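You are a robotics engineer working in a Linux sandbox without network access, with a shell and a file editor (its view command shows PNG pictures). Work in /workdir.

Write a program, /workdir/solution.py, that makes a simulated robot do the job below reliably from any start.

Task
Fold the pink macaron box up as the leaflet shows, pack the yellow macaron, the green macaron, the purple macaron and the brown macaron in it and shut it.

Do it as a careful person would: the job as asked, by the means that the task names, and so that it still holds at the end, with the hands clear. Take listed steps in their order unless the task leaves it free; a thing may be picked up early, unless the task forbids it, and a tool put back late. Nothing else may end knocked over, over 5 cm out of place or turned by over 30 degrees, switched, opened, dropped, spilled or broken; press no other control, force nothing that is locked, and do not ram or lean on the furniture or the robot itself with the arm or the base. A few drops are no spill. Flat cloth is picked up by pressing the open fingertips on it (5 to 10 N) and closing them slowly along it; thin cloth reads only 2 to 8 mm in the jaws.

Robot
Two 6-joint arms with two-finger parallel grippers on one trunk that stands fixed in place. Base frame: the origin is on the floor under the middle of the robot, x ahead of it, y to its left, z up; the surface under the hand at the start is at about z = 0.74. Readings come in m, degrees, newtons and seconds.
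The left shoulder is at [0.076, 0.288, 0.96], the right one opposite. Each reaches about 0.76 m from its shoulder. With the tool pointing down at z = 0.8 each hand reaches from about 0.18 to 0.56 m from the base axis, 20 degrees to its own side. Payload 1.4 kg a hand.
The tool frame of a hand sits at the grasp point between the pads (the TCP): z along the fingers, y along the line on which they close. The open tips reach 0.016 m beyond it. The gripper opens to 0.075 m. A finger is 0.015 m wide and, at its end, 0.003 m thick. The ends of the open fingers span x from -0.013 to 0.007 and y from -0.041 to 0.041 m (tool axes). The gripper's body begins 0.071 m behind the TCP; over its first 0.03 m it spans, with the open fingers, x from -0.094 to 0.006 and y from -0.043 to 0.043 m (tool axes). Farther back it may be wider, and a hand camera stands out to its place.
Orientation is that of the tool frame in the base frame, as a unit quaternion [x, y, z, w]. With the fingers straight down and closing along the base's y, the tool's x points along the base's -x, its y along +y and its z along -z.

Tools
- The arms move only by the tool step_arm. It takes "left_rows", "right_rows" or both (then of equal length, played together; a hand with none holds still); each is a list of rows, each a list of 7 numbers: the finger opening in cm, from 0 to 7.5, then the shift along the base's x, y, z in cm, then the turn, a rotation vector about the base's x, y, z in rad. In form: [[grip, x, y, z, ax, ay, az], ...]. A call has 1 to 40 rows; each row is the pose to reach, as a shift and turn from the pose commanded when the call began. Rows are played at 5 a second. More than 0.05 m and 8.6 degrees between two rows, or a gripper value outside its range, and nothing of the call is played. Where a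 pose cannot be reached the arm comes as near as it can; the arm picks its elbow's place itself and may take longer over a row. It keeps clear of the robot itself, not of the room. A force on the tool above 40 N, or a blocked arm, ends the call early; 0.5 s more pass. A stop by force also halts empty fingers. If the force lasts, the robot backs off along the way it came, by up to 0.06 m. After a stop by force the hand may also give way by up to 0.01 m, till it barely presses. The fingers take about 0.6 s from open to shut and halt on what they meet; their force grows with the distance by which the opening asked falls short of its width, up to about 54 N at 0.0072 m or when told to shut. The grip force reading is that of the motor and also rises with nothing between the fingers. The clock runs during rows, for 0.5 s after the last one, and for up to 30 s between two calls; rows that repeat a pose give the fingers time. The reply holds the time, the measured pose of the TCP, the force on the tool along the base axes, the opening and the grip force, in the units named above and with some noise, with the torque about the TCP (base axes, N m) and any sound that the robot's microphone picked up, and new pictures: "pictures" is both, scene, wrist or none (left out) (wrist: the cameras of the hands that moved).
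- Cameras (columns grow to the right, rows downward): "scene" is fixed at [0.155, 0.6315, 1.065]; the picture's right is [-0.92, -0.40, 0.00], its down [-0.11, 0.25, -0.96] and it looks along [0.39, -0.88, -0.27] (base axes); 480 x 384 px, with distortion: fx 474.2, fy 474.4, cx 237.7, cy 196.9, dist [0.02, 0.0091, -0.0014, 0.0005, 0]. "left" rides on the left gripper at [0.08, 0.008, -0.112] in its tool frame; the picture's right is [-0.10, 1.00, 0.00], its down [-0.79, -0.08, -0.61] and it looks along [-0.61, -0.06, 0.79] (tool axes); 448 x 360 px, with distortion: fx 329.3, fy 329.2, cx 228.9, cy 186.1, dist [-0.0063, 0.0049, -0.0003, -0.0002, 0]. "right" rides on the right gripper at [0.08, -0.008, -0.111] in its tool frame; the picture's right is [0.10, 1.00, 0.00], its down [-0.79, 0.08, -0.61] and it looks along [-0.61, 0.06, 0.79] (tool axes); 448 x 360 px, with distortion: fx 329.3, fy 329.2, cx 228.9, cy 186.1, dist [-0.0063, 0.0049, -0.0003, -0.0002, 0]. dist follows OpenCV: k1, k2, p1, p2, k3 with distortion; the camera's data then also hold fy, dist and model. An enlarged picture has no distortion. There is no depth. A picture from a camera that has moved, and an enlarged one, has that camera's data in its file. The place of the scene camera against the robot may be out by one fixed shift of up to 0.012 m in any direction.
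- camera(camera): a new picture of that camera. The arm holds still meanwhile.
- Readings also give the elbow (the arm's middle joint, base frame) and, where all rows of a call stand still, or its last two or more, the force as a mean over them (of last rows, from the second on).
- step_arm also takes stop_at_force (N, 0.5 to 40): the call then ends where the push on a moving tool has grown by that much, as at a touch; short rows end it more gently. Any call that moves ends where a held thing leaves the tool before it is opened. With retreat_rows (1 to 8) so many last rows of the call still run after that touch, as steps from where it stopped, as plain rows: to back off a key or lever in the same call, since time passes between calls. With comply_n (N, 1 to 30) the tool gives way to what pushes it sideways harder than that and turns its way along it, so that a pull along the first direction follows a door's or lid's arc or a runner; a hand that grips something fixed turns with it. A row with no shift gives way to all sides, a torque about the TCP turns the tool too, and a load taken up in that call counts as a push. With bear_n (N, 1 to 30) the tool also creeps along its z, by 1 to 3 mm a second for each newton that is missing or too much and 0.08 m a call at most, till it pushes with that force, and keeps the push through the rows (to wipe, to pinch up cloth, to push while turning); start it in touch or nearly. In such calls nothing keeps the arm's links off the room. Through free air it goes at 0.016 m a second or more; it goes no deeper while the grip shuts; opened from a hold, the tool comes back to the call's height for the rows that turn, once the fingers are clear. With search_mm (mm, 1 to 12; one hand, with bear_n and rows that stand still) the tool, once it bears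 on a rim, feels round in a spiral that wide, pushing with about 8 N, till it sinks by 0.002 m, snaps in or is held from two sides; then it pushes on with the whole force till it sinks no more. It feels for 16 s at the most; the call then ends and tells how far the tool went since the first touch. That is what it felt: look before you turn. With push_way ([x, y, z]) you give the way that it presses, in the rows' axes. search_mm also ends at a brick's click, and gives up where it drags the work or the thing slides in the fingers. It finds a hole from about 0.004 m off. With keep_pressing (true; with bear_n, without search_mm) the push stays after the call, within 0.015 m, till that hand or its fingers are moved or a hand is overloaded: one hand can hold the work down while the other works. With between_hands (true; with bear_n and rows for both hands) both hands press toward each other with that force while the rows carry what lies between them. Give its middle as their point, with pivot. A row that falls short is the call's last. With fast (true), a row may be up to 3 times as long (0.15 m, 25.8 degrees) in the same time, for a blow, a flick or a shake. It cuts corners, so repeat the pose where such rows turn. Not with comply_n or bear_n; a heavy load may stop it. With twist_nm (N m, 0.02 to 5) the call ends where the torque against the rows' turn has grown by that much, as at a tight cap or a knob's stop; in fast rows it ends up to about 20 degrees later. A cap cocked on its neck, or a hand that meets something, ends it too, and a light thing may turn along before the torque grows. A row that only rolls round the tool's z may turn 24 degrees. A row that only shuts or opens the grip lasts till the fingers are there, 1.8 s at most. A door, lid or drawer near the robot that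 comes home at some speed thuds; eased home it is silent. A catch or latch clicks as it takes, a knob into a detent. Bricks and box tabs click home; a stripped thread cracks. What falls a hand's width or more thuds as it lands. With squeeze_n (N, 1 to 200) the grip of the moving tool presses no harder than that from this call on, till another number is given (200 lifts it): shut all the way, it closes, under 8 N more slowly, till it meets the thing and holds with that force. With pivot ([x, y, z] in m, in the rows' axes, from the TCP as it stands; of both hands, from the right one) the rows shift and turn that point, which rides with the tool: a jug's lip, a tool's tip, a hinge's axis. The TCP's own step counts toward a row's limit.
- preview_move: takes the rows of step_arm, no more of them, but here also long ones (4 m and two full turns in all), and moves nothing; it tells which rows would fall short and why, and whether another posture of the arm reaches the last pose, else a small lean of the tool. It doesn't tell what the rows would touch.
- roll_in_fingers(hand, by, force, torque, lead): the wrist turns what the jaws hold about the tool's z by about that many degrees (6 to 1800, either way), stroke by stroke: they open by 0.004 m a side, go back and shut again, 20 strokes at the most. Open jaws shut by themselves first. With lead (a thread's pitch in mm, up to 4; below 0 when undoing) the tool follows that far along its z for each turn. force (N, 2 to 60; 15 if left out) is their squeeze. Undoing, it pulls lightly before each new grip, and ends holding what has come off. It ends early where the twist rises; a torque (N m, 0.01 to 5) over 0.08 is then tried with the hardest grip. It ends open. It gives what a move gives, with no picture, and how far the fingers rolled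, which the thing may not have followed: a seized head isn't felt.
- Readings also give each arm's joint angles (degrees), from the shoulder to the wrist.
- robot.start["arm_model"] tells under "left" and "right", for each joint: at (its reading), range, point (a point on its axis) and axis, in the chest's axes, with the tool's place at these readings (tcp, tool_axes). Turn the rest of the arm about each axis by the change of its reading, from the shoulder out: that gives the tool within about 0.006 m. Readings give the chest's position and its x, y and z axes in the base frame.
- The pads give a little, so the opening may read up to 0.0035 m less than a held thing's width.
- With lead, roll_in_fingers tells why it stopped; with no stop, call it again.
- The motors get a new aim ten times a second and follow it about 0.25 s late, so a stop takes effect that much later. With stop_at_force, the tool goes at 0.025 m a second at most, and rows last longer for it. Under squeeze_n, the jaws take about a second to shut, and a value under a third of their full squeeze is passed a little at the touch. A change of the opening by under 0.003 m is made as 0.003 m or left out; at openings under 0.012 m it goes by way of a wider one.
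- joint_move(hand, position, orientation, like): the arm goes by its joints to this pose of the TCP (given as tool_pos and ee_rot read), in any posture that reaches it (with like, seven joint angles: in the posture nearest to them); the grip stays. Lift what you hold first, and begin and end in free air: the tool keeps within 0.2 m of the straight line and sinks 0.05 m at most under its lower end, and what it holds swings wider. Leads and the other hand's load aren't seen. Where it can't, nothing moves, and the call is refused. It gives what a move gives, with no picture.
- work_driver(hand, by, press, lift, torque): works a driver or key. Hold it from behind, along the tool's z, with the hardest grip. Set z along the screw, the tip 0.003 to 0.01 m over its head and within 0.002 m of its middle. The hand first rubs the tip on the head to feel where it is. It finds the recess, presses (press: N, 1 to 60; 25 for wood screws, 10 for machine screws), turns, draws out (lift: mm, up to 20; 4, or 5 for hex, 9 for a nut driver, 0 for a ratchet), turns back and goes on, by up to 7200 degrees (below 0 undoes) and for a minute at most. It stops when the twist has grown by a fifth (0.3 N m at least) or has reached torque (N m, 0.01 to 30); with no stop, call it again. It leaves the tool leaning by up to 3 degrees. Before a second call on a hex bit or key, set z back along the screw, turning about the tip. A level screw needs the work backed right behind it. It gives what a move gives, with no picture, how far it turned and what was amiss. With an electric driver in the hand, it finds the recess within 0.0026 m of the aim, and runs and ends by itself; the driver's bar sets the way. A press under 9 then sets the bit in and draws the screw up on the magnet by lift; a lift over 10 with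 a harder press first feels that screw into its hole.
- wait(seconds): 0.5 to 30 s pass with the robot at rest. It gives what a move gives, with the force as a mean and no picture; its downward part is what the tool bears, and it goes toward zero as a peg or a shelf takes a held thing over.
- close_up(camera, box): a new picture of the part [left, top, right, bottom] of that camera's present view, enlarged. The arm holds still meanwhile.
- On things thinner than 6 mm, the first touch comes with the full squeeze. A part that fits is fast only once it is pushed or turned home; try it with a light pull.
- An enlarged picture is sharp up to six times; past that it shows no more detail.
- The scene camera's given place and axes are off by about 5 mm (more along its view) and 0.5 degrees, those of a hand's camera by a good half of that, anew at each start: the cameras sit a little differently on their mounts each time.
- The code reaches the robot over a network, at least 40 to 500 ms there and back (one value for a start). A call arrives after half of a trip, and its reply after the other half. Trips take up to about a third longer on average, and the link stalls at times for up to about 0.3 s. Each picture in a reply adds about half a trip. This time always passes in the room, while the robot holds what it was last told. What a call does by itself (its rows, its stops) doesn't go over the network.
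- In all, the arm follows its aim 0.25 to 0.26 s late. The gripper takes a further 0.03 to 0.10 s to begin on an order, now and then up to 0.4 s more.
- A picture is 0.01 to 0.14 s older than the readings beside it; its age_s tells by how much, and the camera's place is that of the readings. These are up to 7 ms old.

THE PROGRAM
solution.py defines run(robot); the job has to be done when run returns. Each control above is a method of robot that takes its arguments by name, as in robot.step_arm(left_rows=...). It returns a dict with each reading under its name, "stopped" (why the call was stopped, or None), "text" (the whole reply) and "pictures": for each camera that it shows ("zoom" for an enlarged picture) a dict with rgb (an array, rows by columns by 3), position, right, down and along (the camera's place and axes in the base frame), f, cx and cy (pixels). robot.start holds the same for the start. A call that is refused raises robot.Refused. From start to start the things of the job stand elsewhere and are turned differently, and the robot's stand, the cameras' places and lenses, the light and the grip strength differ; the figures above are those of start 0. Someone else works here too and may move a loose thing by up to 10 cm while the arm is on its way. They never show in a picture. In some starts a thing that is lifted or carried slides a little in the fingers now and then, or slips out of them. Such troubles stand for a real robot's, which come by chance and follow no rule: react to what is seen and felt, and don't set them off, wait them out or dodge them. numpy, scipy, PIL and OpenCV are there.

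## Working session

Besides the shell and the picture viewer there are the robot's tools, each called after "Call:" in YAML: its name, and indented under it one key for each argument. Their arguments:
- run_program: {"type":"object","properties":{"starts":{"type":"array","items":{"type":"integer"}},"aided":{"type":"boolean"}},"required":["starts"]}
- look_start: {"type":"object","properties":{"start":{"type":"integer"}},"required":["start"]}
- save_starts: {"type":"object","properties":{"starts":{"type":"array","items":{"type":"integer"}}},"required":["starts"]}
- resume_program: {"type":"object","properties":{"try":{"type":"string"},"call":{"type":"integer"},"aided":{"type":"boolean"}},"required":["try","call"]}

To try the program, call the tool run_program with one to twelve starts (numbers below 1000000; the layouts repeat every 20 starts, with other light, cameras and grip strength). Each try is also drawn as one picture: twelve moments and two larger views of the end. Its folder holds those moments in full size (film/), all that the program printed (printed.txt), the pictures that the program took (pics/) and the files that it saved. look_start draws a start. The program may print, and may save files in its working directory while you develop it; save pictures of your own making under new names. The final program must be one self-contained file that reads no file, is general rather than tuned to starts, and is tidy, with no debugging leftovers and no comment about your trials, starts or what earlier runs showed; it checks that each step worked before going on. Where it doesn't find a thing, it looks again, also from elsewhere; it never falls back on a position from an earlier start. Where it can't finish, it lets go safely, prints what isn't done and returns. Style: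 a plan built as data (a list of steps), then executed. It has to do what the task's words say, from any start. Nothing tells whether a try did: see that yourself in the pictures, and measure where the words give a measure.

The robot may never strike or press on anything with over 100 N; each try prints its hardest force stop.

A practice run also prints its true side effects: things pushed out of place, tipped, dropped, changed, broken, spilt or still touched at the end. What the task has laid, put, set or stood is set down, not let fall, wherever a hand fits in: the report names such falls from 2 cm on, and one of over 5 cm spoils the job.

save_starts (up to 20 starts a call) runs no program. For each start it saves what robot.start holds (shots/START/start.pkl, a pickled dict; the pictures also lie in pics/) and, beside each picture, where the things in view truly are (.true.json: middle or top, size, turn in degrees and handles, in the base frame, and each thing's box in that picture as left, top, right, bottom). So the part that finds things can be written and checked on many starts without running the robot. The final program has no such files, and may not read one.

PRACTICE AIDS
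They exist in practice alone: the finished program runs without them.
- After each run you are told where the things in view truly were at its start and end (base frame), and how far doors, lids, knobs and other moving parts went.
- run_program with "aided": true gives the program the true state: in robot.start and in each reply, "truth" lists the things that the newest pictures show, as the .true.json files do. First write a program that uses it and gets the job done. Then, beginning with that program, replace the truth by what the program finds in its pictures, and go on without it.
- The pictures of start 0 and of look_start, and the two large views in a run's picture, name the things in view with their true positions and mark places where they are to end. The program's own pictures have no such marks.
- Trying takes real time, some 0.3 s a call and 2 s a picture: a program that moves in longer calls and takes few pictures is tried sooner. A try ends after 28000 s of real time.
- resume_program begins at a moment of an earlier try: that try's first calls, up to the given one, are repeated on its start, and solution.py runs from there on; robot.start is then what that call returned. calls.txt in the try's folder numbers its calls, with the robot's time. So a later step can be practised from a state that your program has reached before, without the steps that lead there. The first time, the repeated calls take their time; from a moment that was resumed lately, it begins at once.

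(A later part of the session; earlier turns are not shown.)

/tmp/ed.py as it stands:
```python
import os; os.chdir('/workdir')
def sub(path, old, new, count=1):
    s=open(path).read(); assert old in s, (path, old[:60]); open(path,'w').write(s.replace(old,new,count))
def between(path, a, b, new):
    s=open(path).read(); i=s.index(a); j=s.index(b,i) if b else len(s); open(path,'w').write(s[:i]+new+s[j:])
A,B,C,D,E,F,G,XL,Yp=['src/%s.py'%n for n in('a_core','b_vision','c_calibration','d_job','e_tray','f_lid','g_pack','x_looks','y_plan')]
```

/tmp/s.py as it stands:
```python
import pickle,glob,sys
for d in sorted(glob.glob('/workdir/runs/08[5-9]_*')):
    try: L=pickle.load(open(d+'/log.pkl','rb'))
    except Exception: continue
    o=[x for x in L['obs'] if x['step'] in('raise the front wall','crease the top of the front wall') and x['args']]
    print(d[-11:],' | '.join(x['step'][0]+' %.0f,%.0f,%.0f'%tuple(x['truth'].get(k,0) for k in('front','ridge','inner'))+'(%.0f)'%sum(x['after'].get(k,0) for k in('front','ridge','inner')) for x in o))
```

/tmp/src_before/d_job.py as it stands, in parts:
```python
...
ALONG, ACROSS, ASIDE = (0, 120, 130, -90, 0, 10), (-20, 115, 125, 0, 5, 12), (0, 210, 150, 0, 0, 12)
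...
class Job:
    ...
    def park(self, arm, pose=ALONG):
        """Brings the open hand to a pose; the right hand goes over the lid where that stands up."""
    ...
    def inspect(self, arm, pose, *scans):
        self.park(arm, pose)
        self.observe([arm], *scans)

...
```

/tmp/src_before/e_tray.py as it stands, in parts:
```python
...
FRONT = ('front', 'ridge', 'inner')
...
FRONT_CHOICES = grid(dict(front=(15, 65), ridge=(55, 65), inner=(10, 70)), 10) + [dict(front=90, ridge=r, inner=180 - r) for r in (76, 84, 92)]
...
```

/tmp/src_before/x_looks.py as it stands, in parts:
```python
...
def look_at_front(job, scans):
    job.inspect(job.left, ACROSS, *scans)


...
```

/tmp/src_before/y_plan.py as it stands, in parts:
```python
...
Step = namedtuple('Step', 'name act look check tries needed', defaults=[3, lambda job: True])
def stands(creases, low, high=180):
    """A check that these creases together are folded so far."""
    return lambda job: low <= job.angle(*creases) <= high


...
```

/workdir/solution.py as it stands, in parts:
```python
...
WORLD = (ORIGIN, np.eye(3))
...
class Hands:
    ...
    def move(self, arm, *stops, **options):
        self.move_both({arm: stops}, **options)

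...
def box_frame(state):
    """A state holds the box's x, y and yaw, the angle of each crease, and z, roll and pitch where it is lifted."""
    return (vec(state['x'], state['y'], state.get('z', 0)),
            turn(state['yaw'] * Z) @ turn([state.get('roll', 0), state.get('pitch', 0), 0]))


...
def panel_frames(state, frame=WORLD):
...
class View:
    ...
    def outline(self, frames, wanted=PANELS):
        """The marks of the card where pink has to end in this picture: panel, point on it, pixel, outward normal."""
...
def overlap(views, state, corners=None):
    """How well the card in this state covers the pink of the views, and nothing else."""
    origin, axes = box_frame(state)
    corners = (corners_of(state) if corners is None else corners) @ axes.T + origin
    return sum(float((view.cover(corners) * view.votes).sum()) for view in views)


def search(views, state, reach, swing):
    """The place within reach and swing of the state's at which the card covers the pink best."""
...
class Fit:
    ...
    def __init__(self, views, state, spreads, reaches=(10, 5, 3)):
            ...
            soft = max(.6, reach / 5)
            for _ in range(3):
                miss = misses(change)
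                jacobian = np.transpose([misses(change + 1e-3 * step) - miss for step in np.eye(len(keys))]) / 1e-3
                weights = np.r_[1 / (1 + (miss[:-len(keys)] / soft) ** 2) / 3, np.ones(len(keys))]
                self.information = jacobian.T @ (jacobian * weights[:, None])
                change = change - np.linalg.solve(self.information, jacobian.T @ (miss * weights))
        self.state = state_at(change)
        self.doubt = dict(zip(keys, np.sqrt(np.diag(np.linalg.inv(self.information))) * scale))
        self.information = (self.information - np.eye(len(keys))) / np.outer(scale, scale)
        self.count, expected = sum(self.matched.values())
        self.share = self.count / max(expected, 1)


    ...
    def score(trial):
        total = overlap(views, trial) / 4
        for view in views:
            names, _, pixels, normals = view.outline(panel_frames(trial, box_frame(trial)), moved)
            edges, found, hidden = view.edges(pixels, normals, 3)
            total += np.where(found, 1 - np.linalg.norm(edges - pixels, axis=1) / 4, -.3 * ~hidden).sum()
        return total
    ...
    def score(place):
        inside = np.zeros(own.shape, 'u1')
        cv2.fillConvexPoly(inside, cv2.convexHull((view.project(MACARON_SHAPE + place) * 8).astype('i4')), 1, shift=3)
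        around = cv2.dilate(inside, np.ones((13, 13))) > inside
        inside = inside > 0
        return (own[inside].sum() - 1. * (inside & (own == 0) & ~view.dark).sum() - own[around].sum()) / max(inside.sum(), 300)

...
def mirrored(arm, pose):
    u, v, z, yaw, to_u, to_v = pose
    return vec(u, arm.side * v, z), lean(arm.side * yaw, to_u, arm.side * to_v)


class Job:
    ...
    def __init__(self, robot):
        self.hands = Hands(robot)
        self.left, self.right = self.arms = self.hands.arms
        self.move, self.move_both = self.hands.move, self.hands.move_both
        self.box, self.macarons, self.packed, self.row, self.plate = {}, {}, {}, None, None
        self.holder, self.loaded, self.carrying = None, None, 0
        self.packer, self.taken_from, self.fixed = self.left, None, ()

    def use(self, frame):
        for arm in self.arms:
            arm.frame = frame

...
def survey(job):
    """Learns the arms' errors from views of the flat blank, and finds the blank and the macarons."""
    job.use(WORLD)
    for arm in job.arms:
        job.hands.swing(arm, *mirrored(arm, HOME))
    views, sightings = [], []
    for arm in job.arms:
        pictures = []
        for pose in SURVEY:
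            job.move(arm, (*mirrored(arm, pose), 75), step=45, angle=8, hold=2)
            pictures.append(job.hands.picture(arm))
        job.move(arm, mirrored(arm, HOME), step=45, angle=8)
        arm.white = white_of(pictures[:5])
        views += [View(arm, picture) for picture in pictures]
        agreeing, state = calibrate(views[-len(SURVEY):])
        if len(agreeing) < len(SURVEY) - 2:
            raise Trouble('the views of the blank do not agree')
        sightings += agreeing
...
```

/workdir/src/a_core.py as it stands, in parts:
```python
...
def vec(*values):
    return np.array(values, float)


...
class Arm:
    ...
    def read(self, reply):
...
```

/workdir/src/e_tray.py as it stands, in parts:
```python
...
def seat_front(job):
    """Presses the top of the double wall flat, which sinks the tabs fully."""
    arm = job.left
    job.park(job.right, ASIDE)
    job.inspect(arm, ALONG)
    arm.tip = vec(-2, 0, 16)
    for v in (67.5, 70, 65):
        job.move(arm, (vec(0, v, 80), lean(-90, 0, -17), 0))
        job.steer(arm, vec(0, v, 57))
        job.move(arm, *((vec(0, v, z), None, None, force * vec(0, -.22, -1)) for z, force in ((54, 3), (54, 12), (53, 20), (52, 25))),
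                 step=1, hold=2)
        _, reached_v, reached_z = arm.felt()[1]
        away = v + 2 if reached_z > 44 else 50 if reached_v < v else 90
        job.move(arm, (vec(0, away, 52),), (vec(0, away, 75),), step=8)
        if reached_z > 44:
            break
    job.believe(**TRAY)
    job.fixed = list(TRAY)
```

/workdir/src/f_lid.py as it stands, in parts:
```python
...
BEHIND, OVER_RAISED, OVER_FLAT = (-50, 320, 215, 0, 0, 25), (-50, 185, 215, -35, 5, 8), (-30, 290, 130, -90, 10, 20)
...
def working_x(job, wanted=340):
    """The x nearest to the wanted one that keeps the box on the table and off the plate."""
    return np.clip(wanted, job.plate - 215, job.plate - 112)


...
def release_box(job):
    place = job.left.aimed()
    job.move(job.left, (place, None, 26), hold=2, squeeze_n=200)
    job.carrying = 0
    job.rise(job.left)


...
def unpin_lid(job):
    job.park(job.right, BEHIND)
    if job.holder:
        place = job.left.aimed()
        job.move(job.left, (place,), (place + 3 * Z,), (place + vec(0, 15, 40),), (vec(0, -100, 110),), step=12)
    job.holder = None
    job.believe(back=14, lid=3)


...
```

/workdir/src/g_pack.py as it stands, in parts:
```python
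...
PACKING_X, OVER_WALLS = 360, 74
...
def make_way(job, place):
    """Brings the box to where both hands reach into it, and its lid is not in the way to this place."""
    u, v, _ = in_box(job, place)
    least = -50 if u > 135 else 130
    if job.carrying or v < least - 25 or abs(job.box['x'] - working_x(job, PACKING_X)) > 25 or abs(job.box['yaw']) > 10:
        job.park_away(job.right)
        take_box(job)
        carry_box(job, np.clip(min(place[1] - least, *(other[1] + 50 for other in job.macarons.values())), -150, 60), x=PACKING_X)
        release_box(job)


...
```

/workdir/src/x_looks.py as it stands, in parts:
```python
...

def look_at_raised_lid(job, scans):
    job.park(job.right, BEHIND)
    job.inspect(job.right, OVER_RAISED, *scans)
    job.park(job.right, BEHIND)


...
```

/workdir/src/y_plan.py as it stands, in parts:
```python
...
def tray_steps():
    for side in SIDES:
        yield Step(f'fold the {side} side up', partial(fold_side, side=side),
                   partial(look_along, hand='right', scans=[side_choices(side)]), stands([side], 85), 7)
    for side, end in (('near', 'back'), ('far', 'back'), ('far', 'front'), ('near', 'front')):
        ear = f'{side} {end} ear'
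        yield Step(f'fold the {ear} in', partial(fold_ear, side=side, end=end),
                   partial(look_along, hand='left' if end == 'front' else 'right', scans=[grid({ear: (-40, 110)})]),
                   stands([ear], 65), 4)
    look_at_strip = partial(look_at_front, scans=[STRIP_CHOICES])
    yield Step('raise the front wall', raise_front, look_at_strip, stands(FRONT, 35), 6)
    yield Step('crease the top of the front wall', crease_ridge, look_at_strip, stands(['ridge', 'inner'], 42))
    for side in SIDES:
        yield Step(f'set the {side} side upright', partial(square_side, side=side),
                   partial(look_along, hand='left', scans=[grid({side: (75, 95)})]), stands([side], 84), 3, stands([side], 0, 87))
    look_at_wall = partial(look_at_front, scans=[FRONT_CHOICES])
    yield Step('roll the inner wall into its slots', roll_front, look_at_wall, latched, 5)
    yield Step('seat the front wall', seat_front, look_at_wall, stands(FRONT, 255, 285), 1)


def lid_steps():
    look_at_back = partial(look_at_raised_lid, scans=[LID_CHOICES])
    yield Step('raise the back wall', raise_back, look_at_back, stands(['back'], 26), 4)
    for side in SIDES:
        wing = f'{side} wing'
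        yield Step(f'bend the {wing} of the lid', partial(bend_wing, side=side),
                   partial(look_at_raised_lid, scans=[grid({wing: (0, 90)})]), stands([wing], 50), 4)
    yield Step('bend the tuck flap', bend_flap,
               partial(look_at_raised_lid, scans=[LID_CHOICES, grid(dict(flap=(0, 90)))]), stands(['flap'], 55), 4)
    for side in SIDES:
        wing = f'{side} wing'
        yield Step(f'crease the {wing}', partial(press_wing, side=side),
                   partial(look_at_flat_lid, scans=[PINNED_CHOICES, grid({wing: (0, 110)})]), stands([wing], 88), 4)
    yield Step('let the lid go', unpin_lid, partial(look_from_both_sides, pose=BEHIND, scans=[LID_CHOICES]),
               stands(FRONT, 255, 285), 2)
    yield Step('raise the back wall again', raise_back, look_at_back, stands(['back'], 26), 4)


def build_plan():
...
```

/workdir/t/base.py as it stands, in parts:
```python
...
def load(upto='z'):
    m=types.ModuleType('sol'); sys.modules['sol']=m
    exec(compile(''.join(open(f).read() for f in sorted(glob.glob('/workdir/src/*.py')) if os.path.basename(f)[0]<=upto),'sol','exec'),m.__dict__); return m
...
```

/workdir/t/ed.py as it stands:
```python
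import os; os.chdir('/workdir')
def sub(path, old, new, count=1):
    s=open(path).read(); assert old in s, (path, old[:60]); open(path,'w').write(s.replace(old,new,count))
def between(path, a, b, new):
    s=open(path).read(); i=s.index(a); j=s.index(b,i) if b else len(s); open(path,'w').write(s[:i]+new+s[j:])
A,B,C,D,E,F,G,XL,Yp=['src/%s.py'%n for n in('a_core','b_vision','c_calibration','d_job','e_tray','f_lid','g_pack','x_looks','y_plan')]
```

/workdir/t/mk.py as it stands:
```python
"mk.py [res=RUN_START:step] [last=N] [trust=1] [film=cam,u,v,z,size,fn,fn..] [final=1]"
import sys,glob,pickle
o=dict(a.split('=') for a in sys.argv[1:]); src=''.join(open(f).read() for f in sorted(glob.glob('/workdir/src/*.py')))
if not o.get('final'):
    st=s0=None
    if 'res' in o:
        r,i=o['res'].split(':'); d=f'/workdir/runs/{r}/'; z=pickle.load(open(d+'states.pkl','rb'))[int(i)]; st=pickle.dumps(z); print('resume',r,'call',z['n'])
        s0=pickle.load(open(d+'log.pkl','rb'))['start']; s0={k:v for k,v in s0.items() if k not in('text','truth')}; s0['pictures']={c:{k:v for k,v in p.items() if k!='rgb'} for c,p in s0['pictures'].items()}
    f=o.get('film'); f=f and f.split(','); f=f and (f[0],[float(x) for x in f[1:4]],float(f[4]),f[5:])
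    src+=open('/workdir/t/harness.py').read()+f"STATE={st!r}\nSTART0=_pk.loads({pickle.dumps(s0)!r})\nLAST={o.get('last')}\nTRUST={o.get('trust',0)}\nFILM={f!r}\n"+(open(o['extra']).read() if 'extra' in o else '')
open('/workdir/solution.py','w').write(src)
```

```bash
cd /workdir; cat > t/seat2.py <<'E'
import pickle,sys,glob
for r in sys.argv[1:]:
    D=pickle.load(open(f'/workdir/runs/{r}/log.pkl','rb')); out=[]; last=None
    for o in D['obs']:
        if 'ridge' in o['fresh'] and o['truth']['ridge']>75 and o['truth'].get('inner',0)>70:
            v=round(o['truth']['ridge'])
            if v!=last or 'seat' in o['step']: out.append('%s:%d'%(o['step'][:14],v)); last=v
    print(r,*out,sep=' | ')
E
python3 t/seat2.py 100_start1025 100_start1043 100_start62 093_start65 092_start72 093_start73 093_start71 092_start60 100_start1046 100_start1044; sed -n '/== 13/,/== 14/p' runs/100_start1025/log.txt | sed 's/  */ /g' | cut -c1-150
```

```text
100_start1025 | roll the inner:82 | seat the front:82 | seat the front:95 | raise the back:79 | raise the back:76 | raise the back:77 | shut the lid:78
100_start1043 | roll the inner:81 | seat the front:81 | seat the front:92 | raise the back:83 | raise the back:84 | shut the lid:83
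100_start62 | roll the inner:80 | seat the front:80 | seat the front:94 | raise the back:86 | let the lid go:85 | raise the back:86 | pack the yello:85 | shut the lid:84
093_start65 | roll the inner:81 | seat the front:81 | seat the front:95 | raise the back:79 | raise the back:76 | raise the back:77 | pack the yello:78 | shut the lid:79
092_start72 | roll the inner:82 | seat the front:82 | seat the front:95 | raise the back:82 | raise the back:81 | bend the near :82 | shut the lid:83
093_start73 | roll the inner:80 | seat the front:80 | seat the front:93 | raise the back:92 | let the lid go:90 | pack the yello:88 | shut the lid:86
093_start71 | roll the inner:81 | seat the front:81 | seat the front:95 | raise the back:88 | let the lid go:87 | raise the back:88 | pack the yello:87 | shut the lid:86
092_start60 | roll the inner:81 | seat the front:81 | seat the front:95 | raise the back:88 | let the lid go:87 | raise the back:88 | pack the yello:87 | shut the lid:86
100_start1046 | roll the inner:82 | seat the front:82 | seat the front:94 | raise the back:87
100_start1044 | roll the inner:80 | seat the front:80 | seat the front:94 | raise the back:93 | let the lid go:92 | pack the yello:91 | shut the lid:90
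395 == 13 seat the front wall t=803
395 -- try 1
396 rise r aim [-15.3 -23.5 95. ] off [0.3 0.4 0.3] felt [0. 1. 1.] ff [0. 0. 0.] w0.0 g45 T-1.0
397 park r aim [ 0. -210. 150.] off [ 1.2 -0.9 -1.8] felt [ 3. 1. -1.] ff [0. 0. 0.] w75.0 g0 T-0.4
398 rise l aim [-19.4 115.4 128. ] off [-0.2 1.2 0.6] felt [-1. -0. 0.] ff [0. 0. 0.] w74.8 g0 T-0.6
399 park l aim [ -0. 120. 130.] off [ 0.1 0.8 -1.3] felt [-2. 1. 3.] ff [0. 0. 0.] w74.8 g0 T-0.1
400 OBS 22 234 0.95 x=358(350) y=18(15) yaw=6(6) rid=76(82) inn=104(97) 0s
401 seat_front l aim [ 0. 67.5 80. ] off [-0.5 -1.7 -0.6] felt [ 4. -4. -3.] ff [0. 0. 0.] w0.0 g45 T-0.5
402 steer l aim [ 0. 67.5 57. ] off [-0.9 -0.3 -0.2] felt [ 0. -0. -1.] ff [0. 0. 0.] w0.0 g45 T0.6
403 seat_front l aim [ 0. 67.5 52. ] off [-1.1 0.4 1. ] felt [ -1. 1. -26.] ff [ 0. -5.5 -25. ] w0.0 g45 T9.1
404 seat_front l aim [-0. 69.5 75. ] off [ 1.3 -0.8 0.1] felt [-2. 1. 1.] ff [0. 0. 0.] w0.0 g45 T-0.5
405 rise l aim [-0. 71.4 95. ] off [ 1.5 0.4 -1.3] felt [-1. 1. 1.] ff [0. 0. 0.] w0.0 g44 T-0.5
406 park l aim [-20. 115. 125.] off [0.3 1. 0.2] felt [-4. 2. 2.] ff [0. 0. 0.] w75.0 g0 T0.0
407 OBS 23 171 0.96 x=357(351) y=17(15) yaw=7(6) rid=76(95) inn=104(85) 1s
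407 == 14 raise the back wall t=832
```

```bash
cd /workdir; t/tr 100_start1025 5 2 | cut -c1-150; for r in 1033 1022 1056; do echo $r; t/lg 100_start$r "grep -v mac" | grep -E "==|OBS|try" | sed -n '/== 2 /,/== 4 /p' | cut -c1-130; done
```

```text
150 pry r aim [-121.5 -32 2.3] off [0.5 0.3 0.6] felt [3 3 -5] w75.0 g0 T-0.0
151 pry r aim [-118.5 -32 2.2] off [-1.8 0.3 0.4] felt [4 3 -4] w75.0 g0 T-0.4
152 pry r aim [-118.5 -32 2.3] off [-3.5 0.1 0.7] felt [3 1 -3] ff [1.5 0 0 ] w75.0 g0 T-0.3
153 pry r aim [-118.5 -32 2.2] off [-4.7 -0.5 0.2] felt [5 2 -3] ff [3 0 0] w75.0 g0 T-0.8
154 pry r aim [-118.5 -32 -0.8] off [-2.9 2.2 3.1] felt [2 0 -8] ff [3 0 0] w75.0 g0 T2.2
155 ! stopped in row 6 (left hand): F 40 N 
155 pry r aim [-115.4 -35.4 2.3] off [0 0 0] felt [12 0 5] w75.0 g0 T-3.1
--
276 fold_ear l aim [-82.8 90.1 89 ] off [0.2 -0.2 -0.9] felt [-2 4 3] w59.6 g0 T0.1
277 fold_ear l aim [-82.8 90.1 16 ] off [-1.3 1.3 -1 ] felt [-1 -0 -0] w59.6 g0 T0.6
278 fold_ear l aim [-11.7 79.1 32 ] off [-1.2 0.5 -0.4] felt [3 -3 -1] ff [0.5 -1.9 0 ] w29.8 g0 T-0.5
279 fold_ear l aim [-77 125 33] off [-1.7 1.2 -0.4] felt [1 1 1] w29.8 g0 T0.5
280 fold_ear l aim [-59.5 78 33 ] off [-6.5 12.2 0.3] felt [1 -9 -17] ff [0 -2 0] w53.8 g0 T3.5
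281 ! stopped in row 9 (left hand): F 40 N 
281 fold_ear l aim [-55.7 81.9 31.1] off [0 0 0] felt [-1 1 -0] w32.0 g0 T0.4
1033
44 == 2 fold the far side up t=74
69 OBS 0 390 0.87 x=315(311) y=21(22) yaw=-3(-3) 0s
80 OBS 1 144 0.93 x=314(311) y=19(21) yaw=-3(-3) 0s
105 OBS 2 134 0.91 x=312(308) y=16(18) yaw=-5(-5) far=7(10) 0s
127 OBS 3 163 0.83 x=312(308) y=16(18) yaw=-5(-5) ffe=-31(-38) fbe=-35(-38) 0s
127 == 3 fold the near side up t=241
153 OBS 4 432 0.89 x=342(338) y=15(18) yaw=-2(-2) ffe=-38(-38) fbe=-35(-38) 0s
165 OBS 5 157 0.90 x=342(338) y=13(14) yaw=-2(-2) 0s
190 OBS 6 165 0.90 x=346(342) y=11(13) yaw=0(0) nea=3(4) 0s
193 OBS 7 163 0.90 x=346(342) y=11(13) yaw=0(0) fbe=-35(-38) 0s
193 -- try 2
218 OBS 8 159 0.85 x=348(344) y=11(13) yaw=2(2) ffe=-42(-38) fbe=-35(-38) nea=11(13) 0s
240 OBS 9 220 0.89 x=348(345) y=11(13) yaw=2(2) ffe=-42(-38) fbe=-35(-38) nfe=-41(-40) nbe=-38(-40) 0s
240 == 4 fold the near back ear in t=452
1022
44 == 2 fold the far side up t=71
69 OBS 0 395 0.92 x=350(341) y=11(9) yaw=4(3) 0s
81 OBS 1 146 0.90 x=351(342) y=8(7) yaw=4(3) 0s
108 OBS 2 143 0.91 x=347(339) y=6(4) yaw=2(0) far=6(5) 0s
129 OBS 3 169 0.86 x=347(338) y=5(3) yaw=1(0) ffe=-30(-31) fbe=-29(-31) 0s
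129 == 3 fold the near side up t=234
158 OBS 4 172 0.88 x=350(342) y=6(4) yaw=4(2) 0s
161 OBS 5 164 0.85 x=351(342) y=5(4) yaw=3(2) 0s
161 -- try 2
186 OBS 6 182 0.90 x=354(345) y=7(5) yaw=6(4) nea=4(4) 0s
189 OBS 7 165 0.87 x=355(345) y=6(5) yaw=5(4) 0s
189 -- try 3
218 OBS 8 169 0.85 x=357(348) y=8(6) yaw=8(7) nea=11(12) 0s
239 OBS 9 231 0.87 x=357(349) y=9(6) yaw=8(7) ffe=-29(-31) nfe=-39(-37) nbe=-36(-38) 0s
239 == 4 fold the near back ear in t=423
1056
65 == 2 fold the far side up t=104
91 OBS 0 362 0.92 x=276(274) y=44(39) yaw=-1(-1) 0s
102 OBS 1 126 0.86 x=276(274) y=42(37) yaw=-1(-1) 0s
130 OBS 2 130 0.90 x=270(267) y=39(34) yaw=-5(-6) far=2(8) 0s
133 OBS 3 130 0.87 x=269(267) y=39(34) yaw=-5(-6) far=6(8) 0s
133 -- try 2
158 OBS 4 126 0.82 x=268(265) y=38(33) yaw=-6(-7) far=8(15) fbe=-5(0) 0s
180 OBS 5 139 0.78 x=267(265) y=38(33) yaw=-6(-7) ffe=-30(-33) fbe=-32(-35) 0s
180 == 3 fold the near side up t=294
209 OBS 6 471 0.89 x=322(319) y=23(19) yaw=-1(-1) ffe=-26(-25) fbe=-24(-27) 0s
237 OBS 7 429 0.86 x=336(333) y=18(14) yaw=-5(-5) ffe=-7(-7) fbe=-24(-26) 0s
248 OBS 8 154 0.88 x=336(333) y=17(11) yaw=-4(-4) 0s
276 OBS 9 148 0.88 x=338(336) y=15(10) yaw=-2(-3) fbe=-19(-20) nea=7(10) 0s
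297 OBS 10 225 0.88 x=338(337) y=15(9) yaw=-2(-3) nfe=-39(-38) nbe=-36 1s
297 == 4 fold the near back ear in t=487
```

```bash
cd /workdir/t; cat > /tmp/e6.py <<'E'
exec(open('/workdir/t/ed.py').read())
sub(E,'''    job.park(job.right, ASIDE)
    job.inspect(arm, ALONG)
    arm.tip = vec(-2, 0, 16)''','''    job.park(job.right, BEHIND)
    if job.carrying:
        release_box(job)
    job.inspect(arm, ALONG)
    arm.tip = vec(-2, 0, 16)''')
sub(G,"    if job.carrying or v < least - 25 or abs(job.box['x'] - working_x(job, PACKING_X)) > 25 or abs(job.box['yaw']) > 10:",
"""    astray = abs(job.box['x'] - working_x(job, PACKING_X)) > 25 or abs(job.box['yaw']) > 10
    if astray or v < least - 25 or job.carrying or not job.packed:""")
sub(Yp,'''    look_at_wall = partial(look_at_front, scans=[FRONT_CHOICES])
    yield Step('roll the inner wall into its slots', roll_front, look_at_wall, latched, 5)
    yield Step('seat the front wall', seat_front, look_at_wall, stands(FRONT, 255, 285), 1)
''','''    yield Step('roll the inner wall into its slots', roll_front, look_at_wall, latched, 5)
    yield Step('seat the front wall', seat_front, look_at_wall, stands(FRONT, 255, 285), 2)
''')
sub(Yp,'''    yield Step('raise the back wall again', raise_back, look_at_back, stands(['back'], 26), 4)
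''','''    yield Step('raise the back wall again', raise_back, look_at_back, stands(['back'], 26), 4)
    yield Step('seat the front wall again', seat_front, look_at_wall, stands(FRONT, 255, 285), 2)
''')
sub(XL,'''def look_at_raised_lid''','''def look_at_wall(job):
    look_at_front(job, [FRONT_CHOICES])


def look_at_raised_lid''')
E
python3 /tmp/e6.py; python3 mk.py res=100_start1025:21
```

```text
resume 100_start1025 call 545
```

Call:
resume_program:
  try: "100_start1025"
  call: 545
  aided: true

```text
start 1025: the program ran to its end; ended at 1566 s after 226 calls; force stops 2, the hardest at 40 N; side effects: none; picture: runs/101_start1025/film.png
truly, at the start (base frame, m): pink macaron box middle [0.318, 0.009, 0.741], turned -174.0 degrees; macaron middle [0.544, 0.131, 0.757], turned 87.0 degrees; pink macaron box inside top [0.318, 0.007, 0.743], turned -174.0 degrees; macaron middle [0.539, 0.052, 0.757], turned 127.0 degrees; macaron middle [0.535, -0.028, 0.757], turned 167.0 degrees; macaron middle [0.53, -0.108, 0.757], turned -153.0 degrees; roller axle middle [0.44, 0.61, 0.845], turned -90.0 degrees; spacer ring middle [0.33, 0.485, 0.745], turned -90.0 degrees; pink macaron box back wall middle [0.327, -0.092, 0.741], turned to -0.0 degrees (shut 90.0, open 0.0); pink macaron box right back ear middle [0.232, -0.1, 0.741], turned to 0.0 degrees (shut 90.0, open 0.0); pink macaron box lid middle [0.336, -0.187, 0.741], turned to 0.0 degrees (shut 90.0, open 0.0); pink macaron box right lid wing middle [0.252, -0.198, 0.741], turned to 0.0 degrees (shut 90.0, open 0.0); fluted ring middle [0.425, 0.485, 0.744], turned -90.0 degrees; pink macaron box left back ear middle [0.422, -0.082, 0.741], turned to 0.0 degrees (shut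 90.0, open 0.0); beaded ring middle [0.33, 0.395, 0.745], turned -90.0 degrees; pink macaron box left lid wing middle [0.422, -0.182, 0.741], turned to 0.0 degrees (shut 90.0, open 0.0)
truly, at the end (base frame, m): pink macaron box middle [0.334, 0.071, 0.741], turned 179.0 degrees; pink macaron box wall top middle [0.335, 0.144, 0.789], turned to 90.9 degrees (shut 90.0, open 0.0); pink macaron box front wall middle [0.335, 0.148, 0.766], turned to 89.4 degrees (shut 90.0, open 0.0); pink macaron box inner wall middle [0.335, 0.14, 0.766], turned to 88.3 degrees (shut 90.0, open 0.0); pink macaron box lid flap middle [0.335, 0.136, 0.765], turned to 85.0 degrees (shut 90.0, open 0.0); pink macaron box lid middle [0.334, 0.064, 0.787], turned to 94.7 degrees (shut 90.0, open 0.0); pink macaron box right lid wing middle [0.27, 0.067, 0.768], turned to 97.4 degrees (shut 90.0, open 0.0); pink macaron box right side middle [0.263, 0.072, 0.766], turned to 91.1 degrees (shut 90.0, open 0.0); pink macaron box left lid wing middle [0.399, 0.065, 0.768], turned to 96.8 degrees (shut 90.0, open 0.0); pink macaron box left side middle [0.406, 0.07, 0.766], turned to 89.7 degrees (shut 90.0, open 0.0); pink macaron box back wall middle [0.333, -0.007, 0.766], turned to 87.5 degrees (shut 90.0, open 0.0); pink macaron box right back ear middle [0.289, -0.002, 0.765], turned to 89.5 degrees (shut 90.0, open 0.0); ribbed ring middle [0.425, 0.395, 0.747], turned -90.0 degrees; long plate middle [0.537, 0.011, 0.743], turned -93.0 degrees; roller handle middle [0.52, 0.395, 0.767], turned -90.0 degrees; guide ring middle [0.52, 0.485, 0.744], turned -90.0 degrees
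truly, parts that move: pink macaron box back wall turns from 90 (shut) to 0 (open) degrees: -0 at the start, -1.4 to 90.5 on the way, 87.5 at the end; pink macaron box right back ear turns from 90 (shut) to 0 (open) degrees: 0 at the start, -78.8 to 172 on the way, 89.5 at the end; pink macaron box lid turns from 90 (shut) to 0 (open) degrees: 0 at the start, -0.4 to 94.7 on the way, 94.7 at the end; pink macaron box right lid wing turns from 90 (shut) to 0 (open) degrees: 0 at the start, 0 to 172 on the way, 97.4 at the end; pink macaron box left back ear turns from 90 (shut) to 0 (open) degrees: 0 at the start, -77.4 to 167.3 on the way, 89.4 at the end; pink macaron box left lid wing turns from 90 (shut) to 0 (open) degrees: 0 at the start, -0.3 to 172 on the way, 96.8 at the end; pink macaron box inner wall turns from 90 (shut) to 0 (open) degrees: 0 at the start, -0.2 to 110.5 on the way, 88.3 at the end; pink macaron box wall top turns from 90 (shut) to 0 (open) degrees: -0 at the start, -0 to 102.5 on the way, 90.9 at the end
 | x=334 y=71 yaw=-1 bac~35 nbe~89 lid=95 nw=97 fbe~89 fw=97 inn=88 rid=91 fro=89 fla=85 ffe=90 nfe=90 nea=91 far=90
```

```bash
cd /workdir; ls dev pics | head -30
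```

```text
dev:
cal2.py
clr.py
clr2.py
dry.py
e21.py
e22.py
e23.py
e24.py
e25.py
kin0.py
lib1.py
lib2.py
mg.py
mk
old
ops.py
pan.py
pr
sheet.py
vis0.py

pics:
```

View /workdir/runs/100_start1044/film.png

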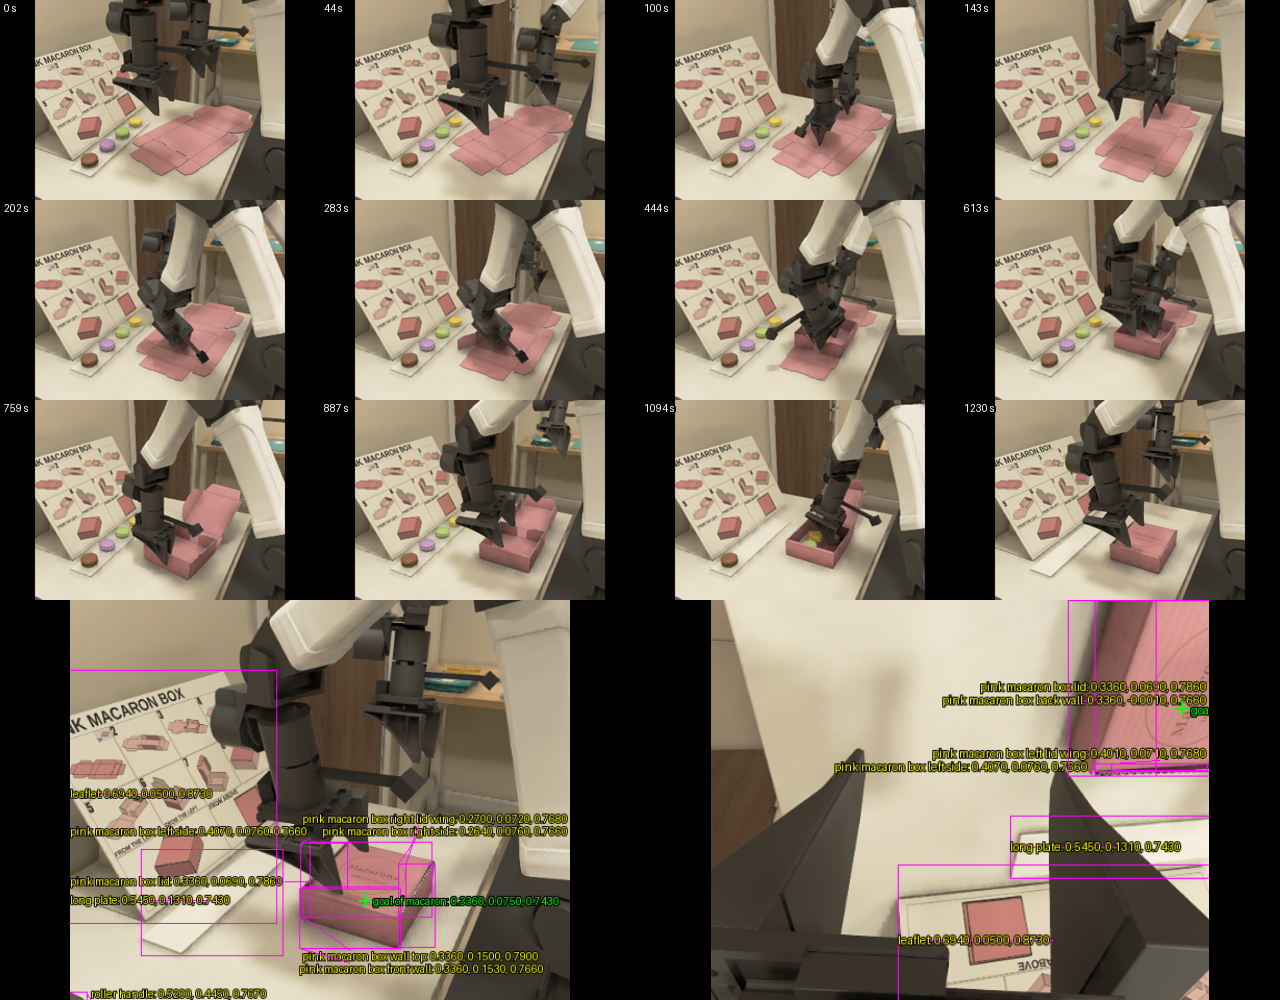

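```bash
cd /workdir/t; cat > /tmp/e7.py <<'E'
exec(open('/workdir/t/ed.py').read())
sub(D,'''        self.packer, self.taken_from, self.fixed = self.left, None, ()
''','''        self.packer, self.taken_from, self.fixed = self.left, None, ()
        self.surveys = 0
''')
sub(D,'''    """Learns the arms' errors from views of the flat blank, and finds the blank and the macarons."""
    job.use(WORLD)
''','''    """Learns the arms' errors from views of the flat blank, and finds the blank and the macarons.

    Each further survey looks from higher up.
    """
    higher = vec(0, 0, 20 * job.surveys, 0, 0, 0)
    job.surveys += 1
    job.use(WORLD)
''')
sub(D,"job.move(arm, (*mirrored(arm, pose), 75), step=45","job.move(arm, (*mirrored(arm, pose + higher), 75), step=45")
E
python3 /tmp/e7.py; python3 mk.py final=1; cd ..; python3 - <<'E'
import ast,re,collections
src=open('solution.py').read(); tree=ast.parse(src)
names=collections.Counter(re.findall(r'[A-Za-z_]\w*',src))
defs=set()
for n in ast.walk(tree):
    if isinstance(n,(ast.FunctionDef,ast.ClassDef)): defs.add(n.name)
    if isinstance(n,ast.Name) and isinstance(n.ctx,ast.Store): defs.add(n.id)
    if isinstance(n,ast.Attribute) and isinstance(n.ctx,ast.Store): defs.add(n.attr)
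    if isinstance(n,ast.arg): defs.add(n.arg)
    if isinstance(n,ast.alias): defs.add((n.asname or n.name))
print('used once:',[d for d in defs if names[d]<2])
for f in ast.walk(tree):
    if isinstance(f,ast.FunctionDef):
        st={n.id for n in ast.walk(f) if isinstance(n,ast.Name) and isinstance(n.ctx,ast.Store)}|{a.arg for a in f.args.args}
        ld={n.id for n in ast.walk(f) if isinstance(n,ast.Name) and isinstance(n.ctx,ast.Load)}
        if st-ld-{'_','self'}: print(f.name,st-ld-{'_','self'})
L=src.split('\n'); print(len(L),'lines; long:',sum(len(l)>130 for l in L),sum(len(l)>120 for l in L),max(map(len,L)))
print([l for l in L if re.search(r'open\(|truth|pickle|print\(|debug|trial|start \d',l)])
E
grep -n "#" solution.py | grep -v -- "-----"
```

```text
used once: ['doubt']
scan {'names'}
score {'names'}
miss {'blank'}
1846 lines; long: 18 46 143
['    def score(trial):', '        total = overlap(views, trial) / 4', '            names, _, pixels, normals = view.outline(panel_frames(trial, box_frame(trial)), moved)', "        print(f'{name}: {trouble}')", "            print('Not done: ' + '; '.join(step.name for step in plan[number:]))", "    print('The box is folded, packed and shut.')"]
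105:# An arm's errors: joint offsets, sag per N m, shift and tilt of its base, shift and tilt of its camera.
787:# Poses for the left hand (x, y, z, yaw, lean to x, lean to y); the right hand's are their mirror images.
796:# For each kind of work: the least x of the box that keeps the hands off the robot, and its least distance from the plate;
797:# then the least x and the yaw that do where the plate's edge is nearer than NARROW.
1748:# A step is done once, then looked at, and done again while its check fails.
```

```bash
cd /workdir/t; cat > /tmp/e8.py <<'E'
exec(open('/workdir/t/ed.py').read())
sub(B,"        self.doubt = dict(zip(keys, np.sqrt(np.diag(np.linalg.inv(self.information))) * scale))\n","")
sub(B,'''    def score(trial):
        total = overlap(views, trial) / 4
        for view in views:
            names, _, pixels, normals = view.outline(panel_frames(trial, box_frame(trial)), moved)''','''    def score(guess):
        total = overlap(views, guess) / 4
        for view in views:
            _, _, pixels, normals = view.outline(panel_frames(guess, box_frame(guess)), moved)''')
E
python3 /tmp/e8.py; python3 mk.py final=1; cp ../solution.py /tmp/before_wrap.py; cd ..; awk 'length>120{print FILENAME":"FNR":"$0}' src/*.py | sed 's/src\///'
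```

```text
b_vision.py:80:    pixels = np.vstack([cv2.GaussianBlur(p['rgb'].astype('f4'), (0, 0), 1.5)[::4, ::4].reshape(-1, 3) for p in pictures])
b_vision.py:134:                         lens['cy'] + lens.get('fy', lens['f']) * (y * gain + p1 * (r + 2 * y * y) + 2 * p2 * x * y)], -1)
b_vision.py:174:        names, (local, points, outward, beyond, bare) = np.array(names), map(np.concatenate, (local, points, outward, beyond, bare))
b_vision.py:176:        rays = np.c_[(beyond - (self.picture['cx'], self.picture['cy'])) / self.picture['f'], np.ones(len(beyond))] @ self.camera[1].T
b_vision.py:199:        found = (high > 8) & (low < .5 * high) & (card[window][:, 1] > .5) & (light[window][:, 9:].max(1) > .7 * light[window][:, 1])
b_vision.py:223:    for step, turn_step, count, turn_count in ((20, 9, round(reach / 20), round(swing / 9)), (8, 4, 2, 2), (3, 1.5, 2, 2)):
b_vision.py:248:            return np.concatenate([((view.project(local @ frames[name][1].T + frames[name][0]) - edges) * normals).sum(1)
b_vision.py:277:    return [dict(zip(ranges, angles)) for angles in product(*(range(low, high + 1, step) for low, high in ranges.values()))]
b_vision.py:299:MACARON_SHAPE = np.array([(radius * np.cos(a), radius * np.sin(a), z) for a in np.linspace(0, 2 * np.pi, 16, endpoint=False)
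b_vision.py:317:        return (own[inside].sum() - 1. * (inside & (own == 0) & ~view.dark).sum() - own[around].sum()) / max(inside.sum(), 300)
c_calibration.py:73:    """Finds one arm's errors from its views of the flat blank; gives the sightings that agree, and the blank's state."""
d_job.py:14:# For each kind of work: the least x of the box that keeps the hands off the robot, and its least distance from the plate;
d_job.py:68:        self.move(arm, (vec(*place[:2], max(place[2], height)), axes, None if arm is self.loaded else 75), (place,), step=40, angle=8)
d_job.py:185:    drift = np.mean([view.camera_with(view.arm.errors)[0] - camera_frame(view.picture)[0] for view in views], 0) * (1, 1, 0)
d_job.py:206:    """Each macaron's place, as most views have it; things of its colour far from the middle of their row do not count."""
d_job.py:213:        groups = [[(score, place) for score, place in near if np.linalg.norm(place - centre) < 12] for _, centre in near]
d_job.py:256:    paths = {arm: [compose(placed(*first + (last - first) * k), spot) for k in np.linspace(0, 1, 20)] for arm, spot in spots.items()}
d_job.py:263:        job.move_both({arm: [(arm.aimed() + miss + np.clip(-5 - arm.felt()[0][2], -2, 8) / 8 * Z, None, None, pushes[arm])]
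d_job.py:292:        if not (low - slack <= job.box['x'] <= high + slack and abs(job.box['y'] - 20) < 25 and abs(job.box['yaw'] - yaw) < 7 + slack / 2):
d_job.py:294:        elif job.holder is not holder or np.linalg.norm((holder.at() - mirrored(holder, PINNING[holder.name])[0])[:2]) > 22:
e_tray.py:45:        return crease.point((width - 1) * c, z + extra), None, None, crease.push(force * c, np.interp(z, [0, 14], [-3, 4]) - force * s)
e_tray.py:57:    job.move_both({arm: [arc(z, 0), (crease.point(width + 9, z),), (crease.point(width + 7, z + 6),), (crease.point(width - 8, z + 30),)],
e_tray.py:107:        pad = vec(71.5 * s, 73 * t, z or np.interp(angle, [40, 70], [12, 30])) + np.interp(angle, [-66, -50], [44, 50]) * along + 2 * outside
e_tray.py:142:FRONT_CHOICES = grid(dict(front=(15, 65), ridge=(55, 65), inner=(10, 70)), 10) + [dict(front=90, ridge=r, inner=180 - r) for r in (76, 84, 92)]
e_tray.py:192:        return vec(-4, 76.5 + 48.1 * c + reach * cos, 1.5 + 48.1 * s + reach * sin), lean(0, 0, 90 - strip), opening, force * vec(0, s, -c)
e_tray.py:195:    job.move(arm, tips((85, 88), (112, 25), (-1, 2)), tips((50, 72), (96, 36), (-3, 1)), tips((28, 44), (79, 42), (-4, 0), -4), step=7)
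e_tray.py:200:    job.move(arm, bent(10, 100), bent(30, 100), bent(50, 115), bent(28, 95), bent(28, 95, 0, 25), bent(28, 95, 0, 25, 65), step=6)
e_tray.py:210:        job.move(arm, tips((90, 94), (110, 23), (-1, 2)), tips((70, 98), (95, 29), (-3, 1)), tips((56, 99), (80, 31), (-4, 0)),
e_tray.py:212:        job.track(arm, [tips((52, 84), (80, 31), (-4.5, 0)), tips((49, 72), (80, 31), (-4.5, 0)), tips((45, 58), (80, 32), (-3, -2))])
e_tray.py:213:        job.move(arm, tips((44, 42), (80, 33), (-1.5, -4)), tips((48, 28), (79, 27), (-1, -4)), tips((53, 16), (79, 16), (-1, -2)),
e_tray.py:225:    job.move(arm, (vec(0, 73, z), None, 14, -3 * Z), (vec(0, 73, 17), None, 28), (vec(0, 73, 75),), step=8, squeeze_n=200)
e_tray.py:240:        job.move(arm, *((vec(0, v, z), None, None, force * vec(0, -.22, -1)) for z, force in ((54, 3), (54, 12), (53, 20), (52, 25))),
f_lid.py:31:    place, axes = compose(panel_frames(dict(back=back, lid=lid), tipped(tilt))['lid'], (vec(0, -124.7 - along, -2.5 - gap), np.eye(3)))
f_lid.py:77:    job.move_both({right: [under_lid(back, lid, slope, force=min(back / 4, 3.5), tilt=tilt) for back, lid, slope, tilt in way],
f_lid.py:80:    job.move_both({right: [under_lid(72, 10, 28), under_lid(55, 10, 20), under_lid(42, 10, 15), under_lid(36, 10, 15, 50, 22)],
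f_lid.py:118:        return on_panel('flap', dict(back=back + (4 - back) * lowered, lid=lid * (1 - lowered), flap=angle), -20, v, opening)
f_lid.py:172:    """Pushes the lid down with one hand while a leaning finger of the other guides the flap in behind the front wall."""
f_lid.py:178:        return vec(0, 78 - opening / 2 * c + out * s, 30 + opening / 2 * s + out * c), lean(0, 0, angle), opening, -force * Y
f_lid.py:190:    job.move(right, lid(10, 15, back=38), lid(13, 20, 1.5, back=55), lid(16, 28, 2.5, back=72), lid(19, 35, 3, back=88), step=6)
f_lid.py:194:    for leaning, angle, force, forward in ((40, 68, 6, 0), (30, 68, 7, 1), (20, 70, 8, 1), (16, 76, 10, 1), (20, 80, 11, 1)):
f_lid.py:209:    job.move(arm, *((vec(0, v, z), None, None, force * vec(0, .15, -1)) for v, z, force in ((34, 80, 0), (38, 54, 10), (40, 50, 18))),
g_pack.py:49:        carry_box(job, np.clip(min(place[1] - least, *(other[1] + 50 for other in job.macarons.values())), -150, 60), x=PACKING_X)
g_pack.py:121:        job.move(job.loaded, (vec(*job.taken_from[:2], OVER_WALLS), lean(0, -leaning_for(job.loaded, job.taken_from))), step=20)
g_pack.py:133:    arm = job.packer = min(job.arms, key=lambda arm: max(stretch(arm, job.macarons[colour]), stretch(arm, box_frame(job.box)[0]) + 70))
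y_plan.py:36:                   partial(look_along, hand='left', scans=[grid({side: (75, 95)})]), stands([side], 84), 3, stands([side], 0, 87))
y_plan.py:62:            Step('make room to fold', nudge_plate, look_at_plate, lambda job: job.plate > 408, 2, lambda job: job.plate < NARROW),
```

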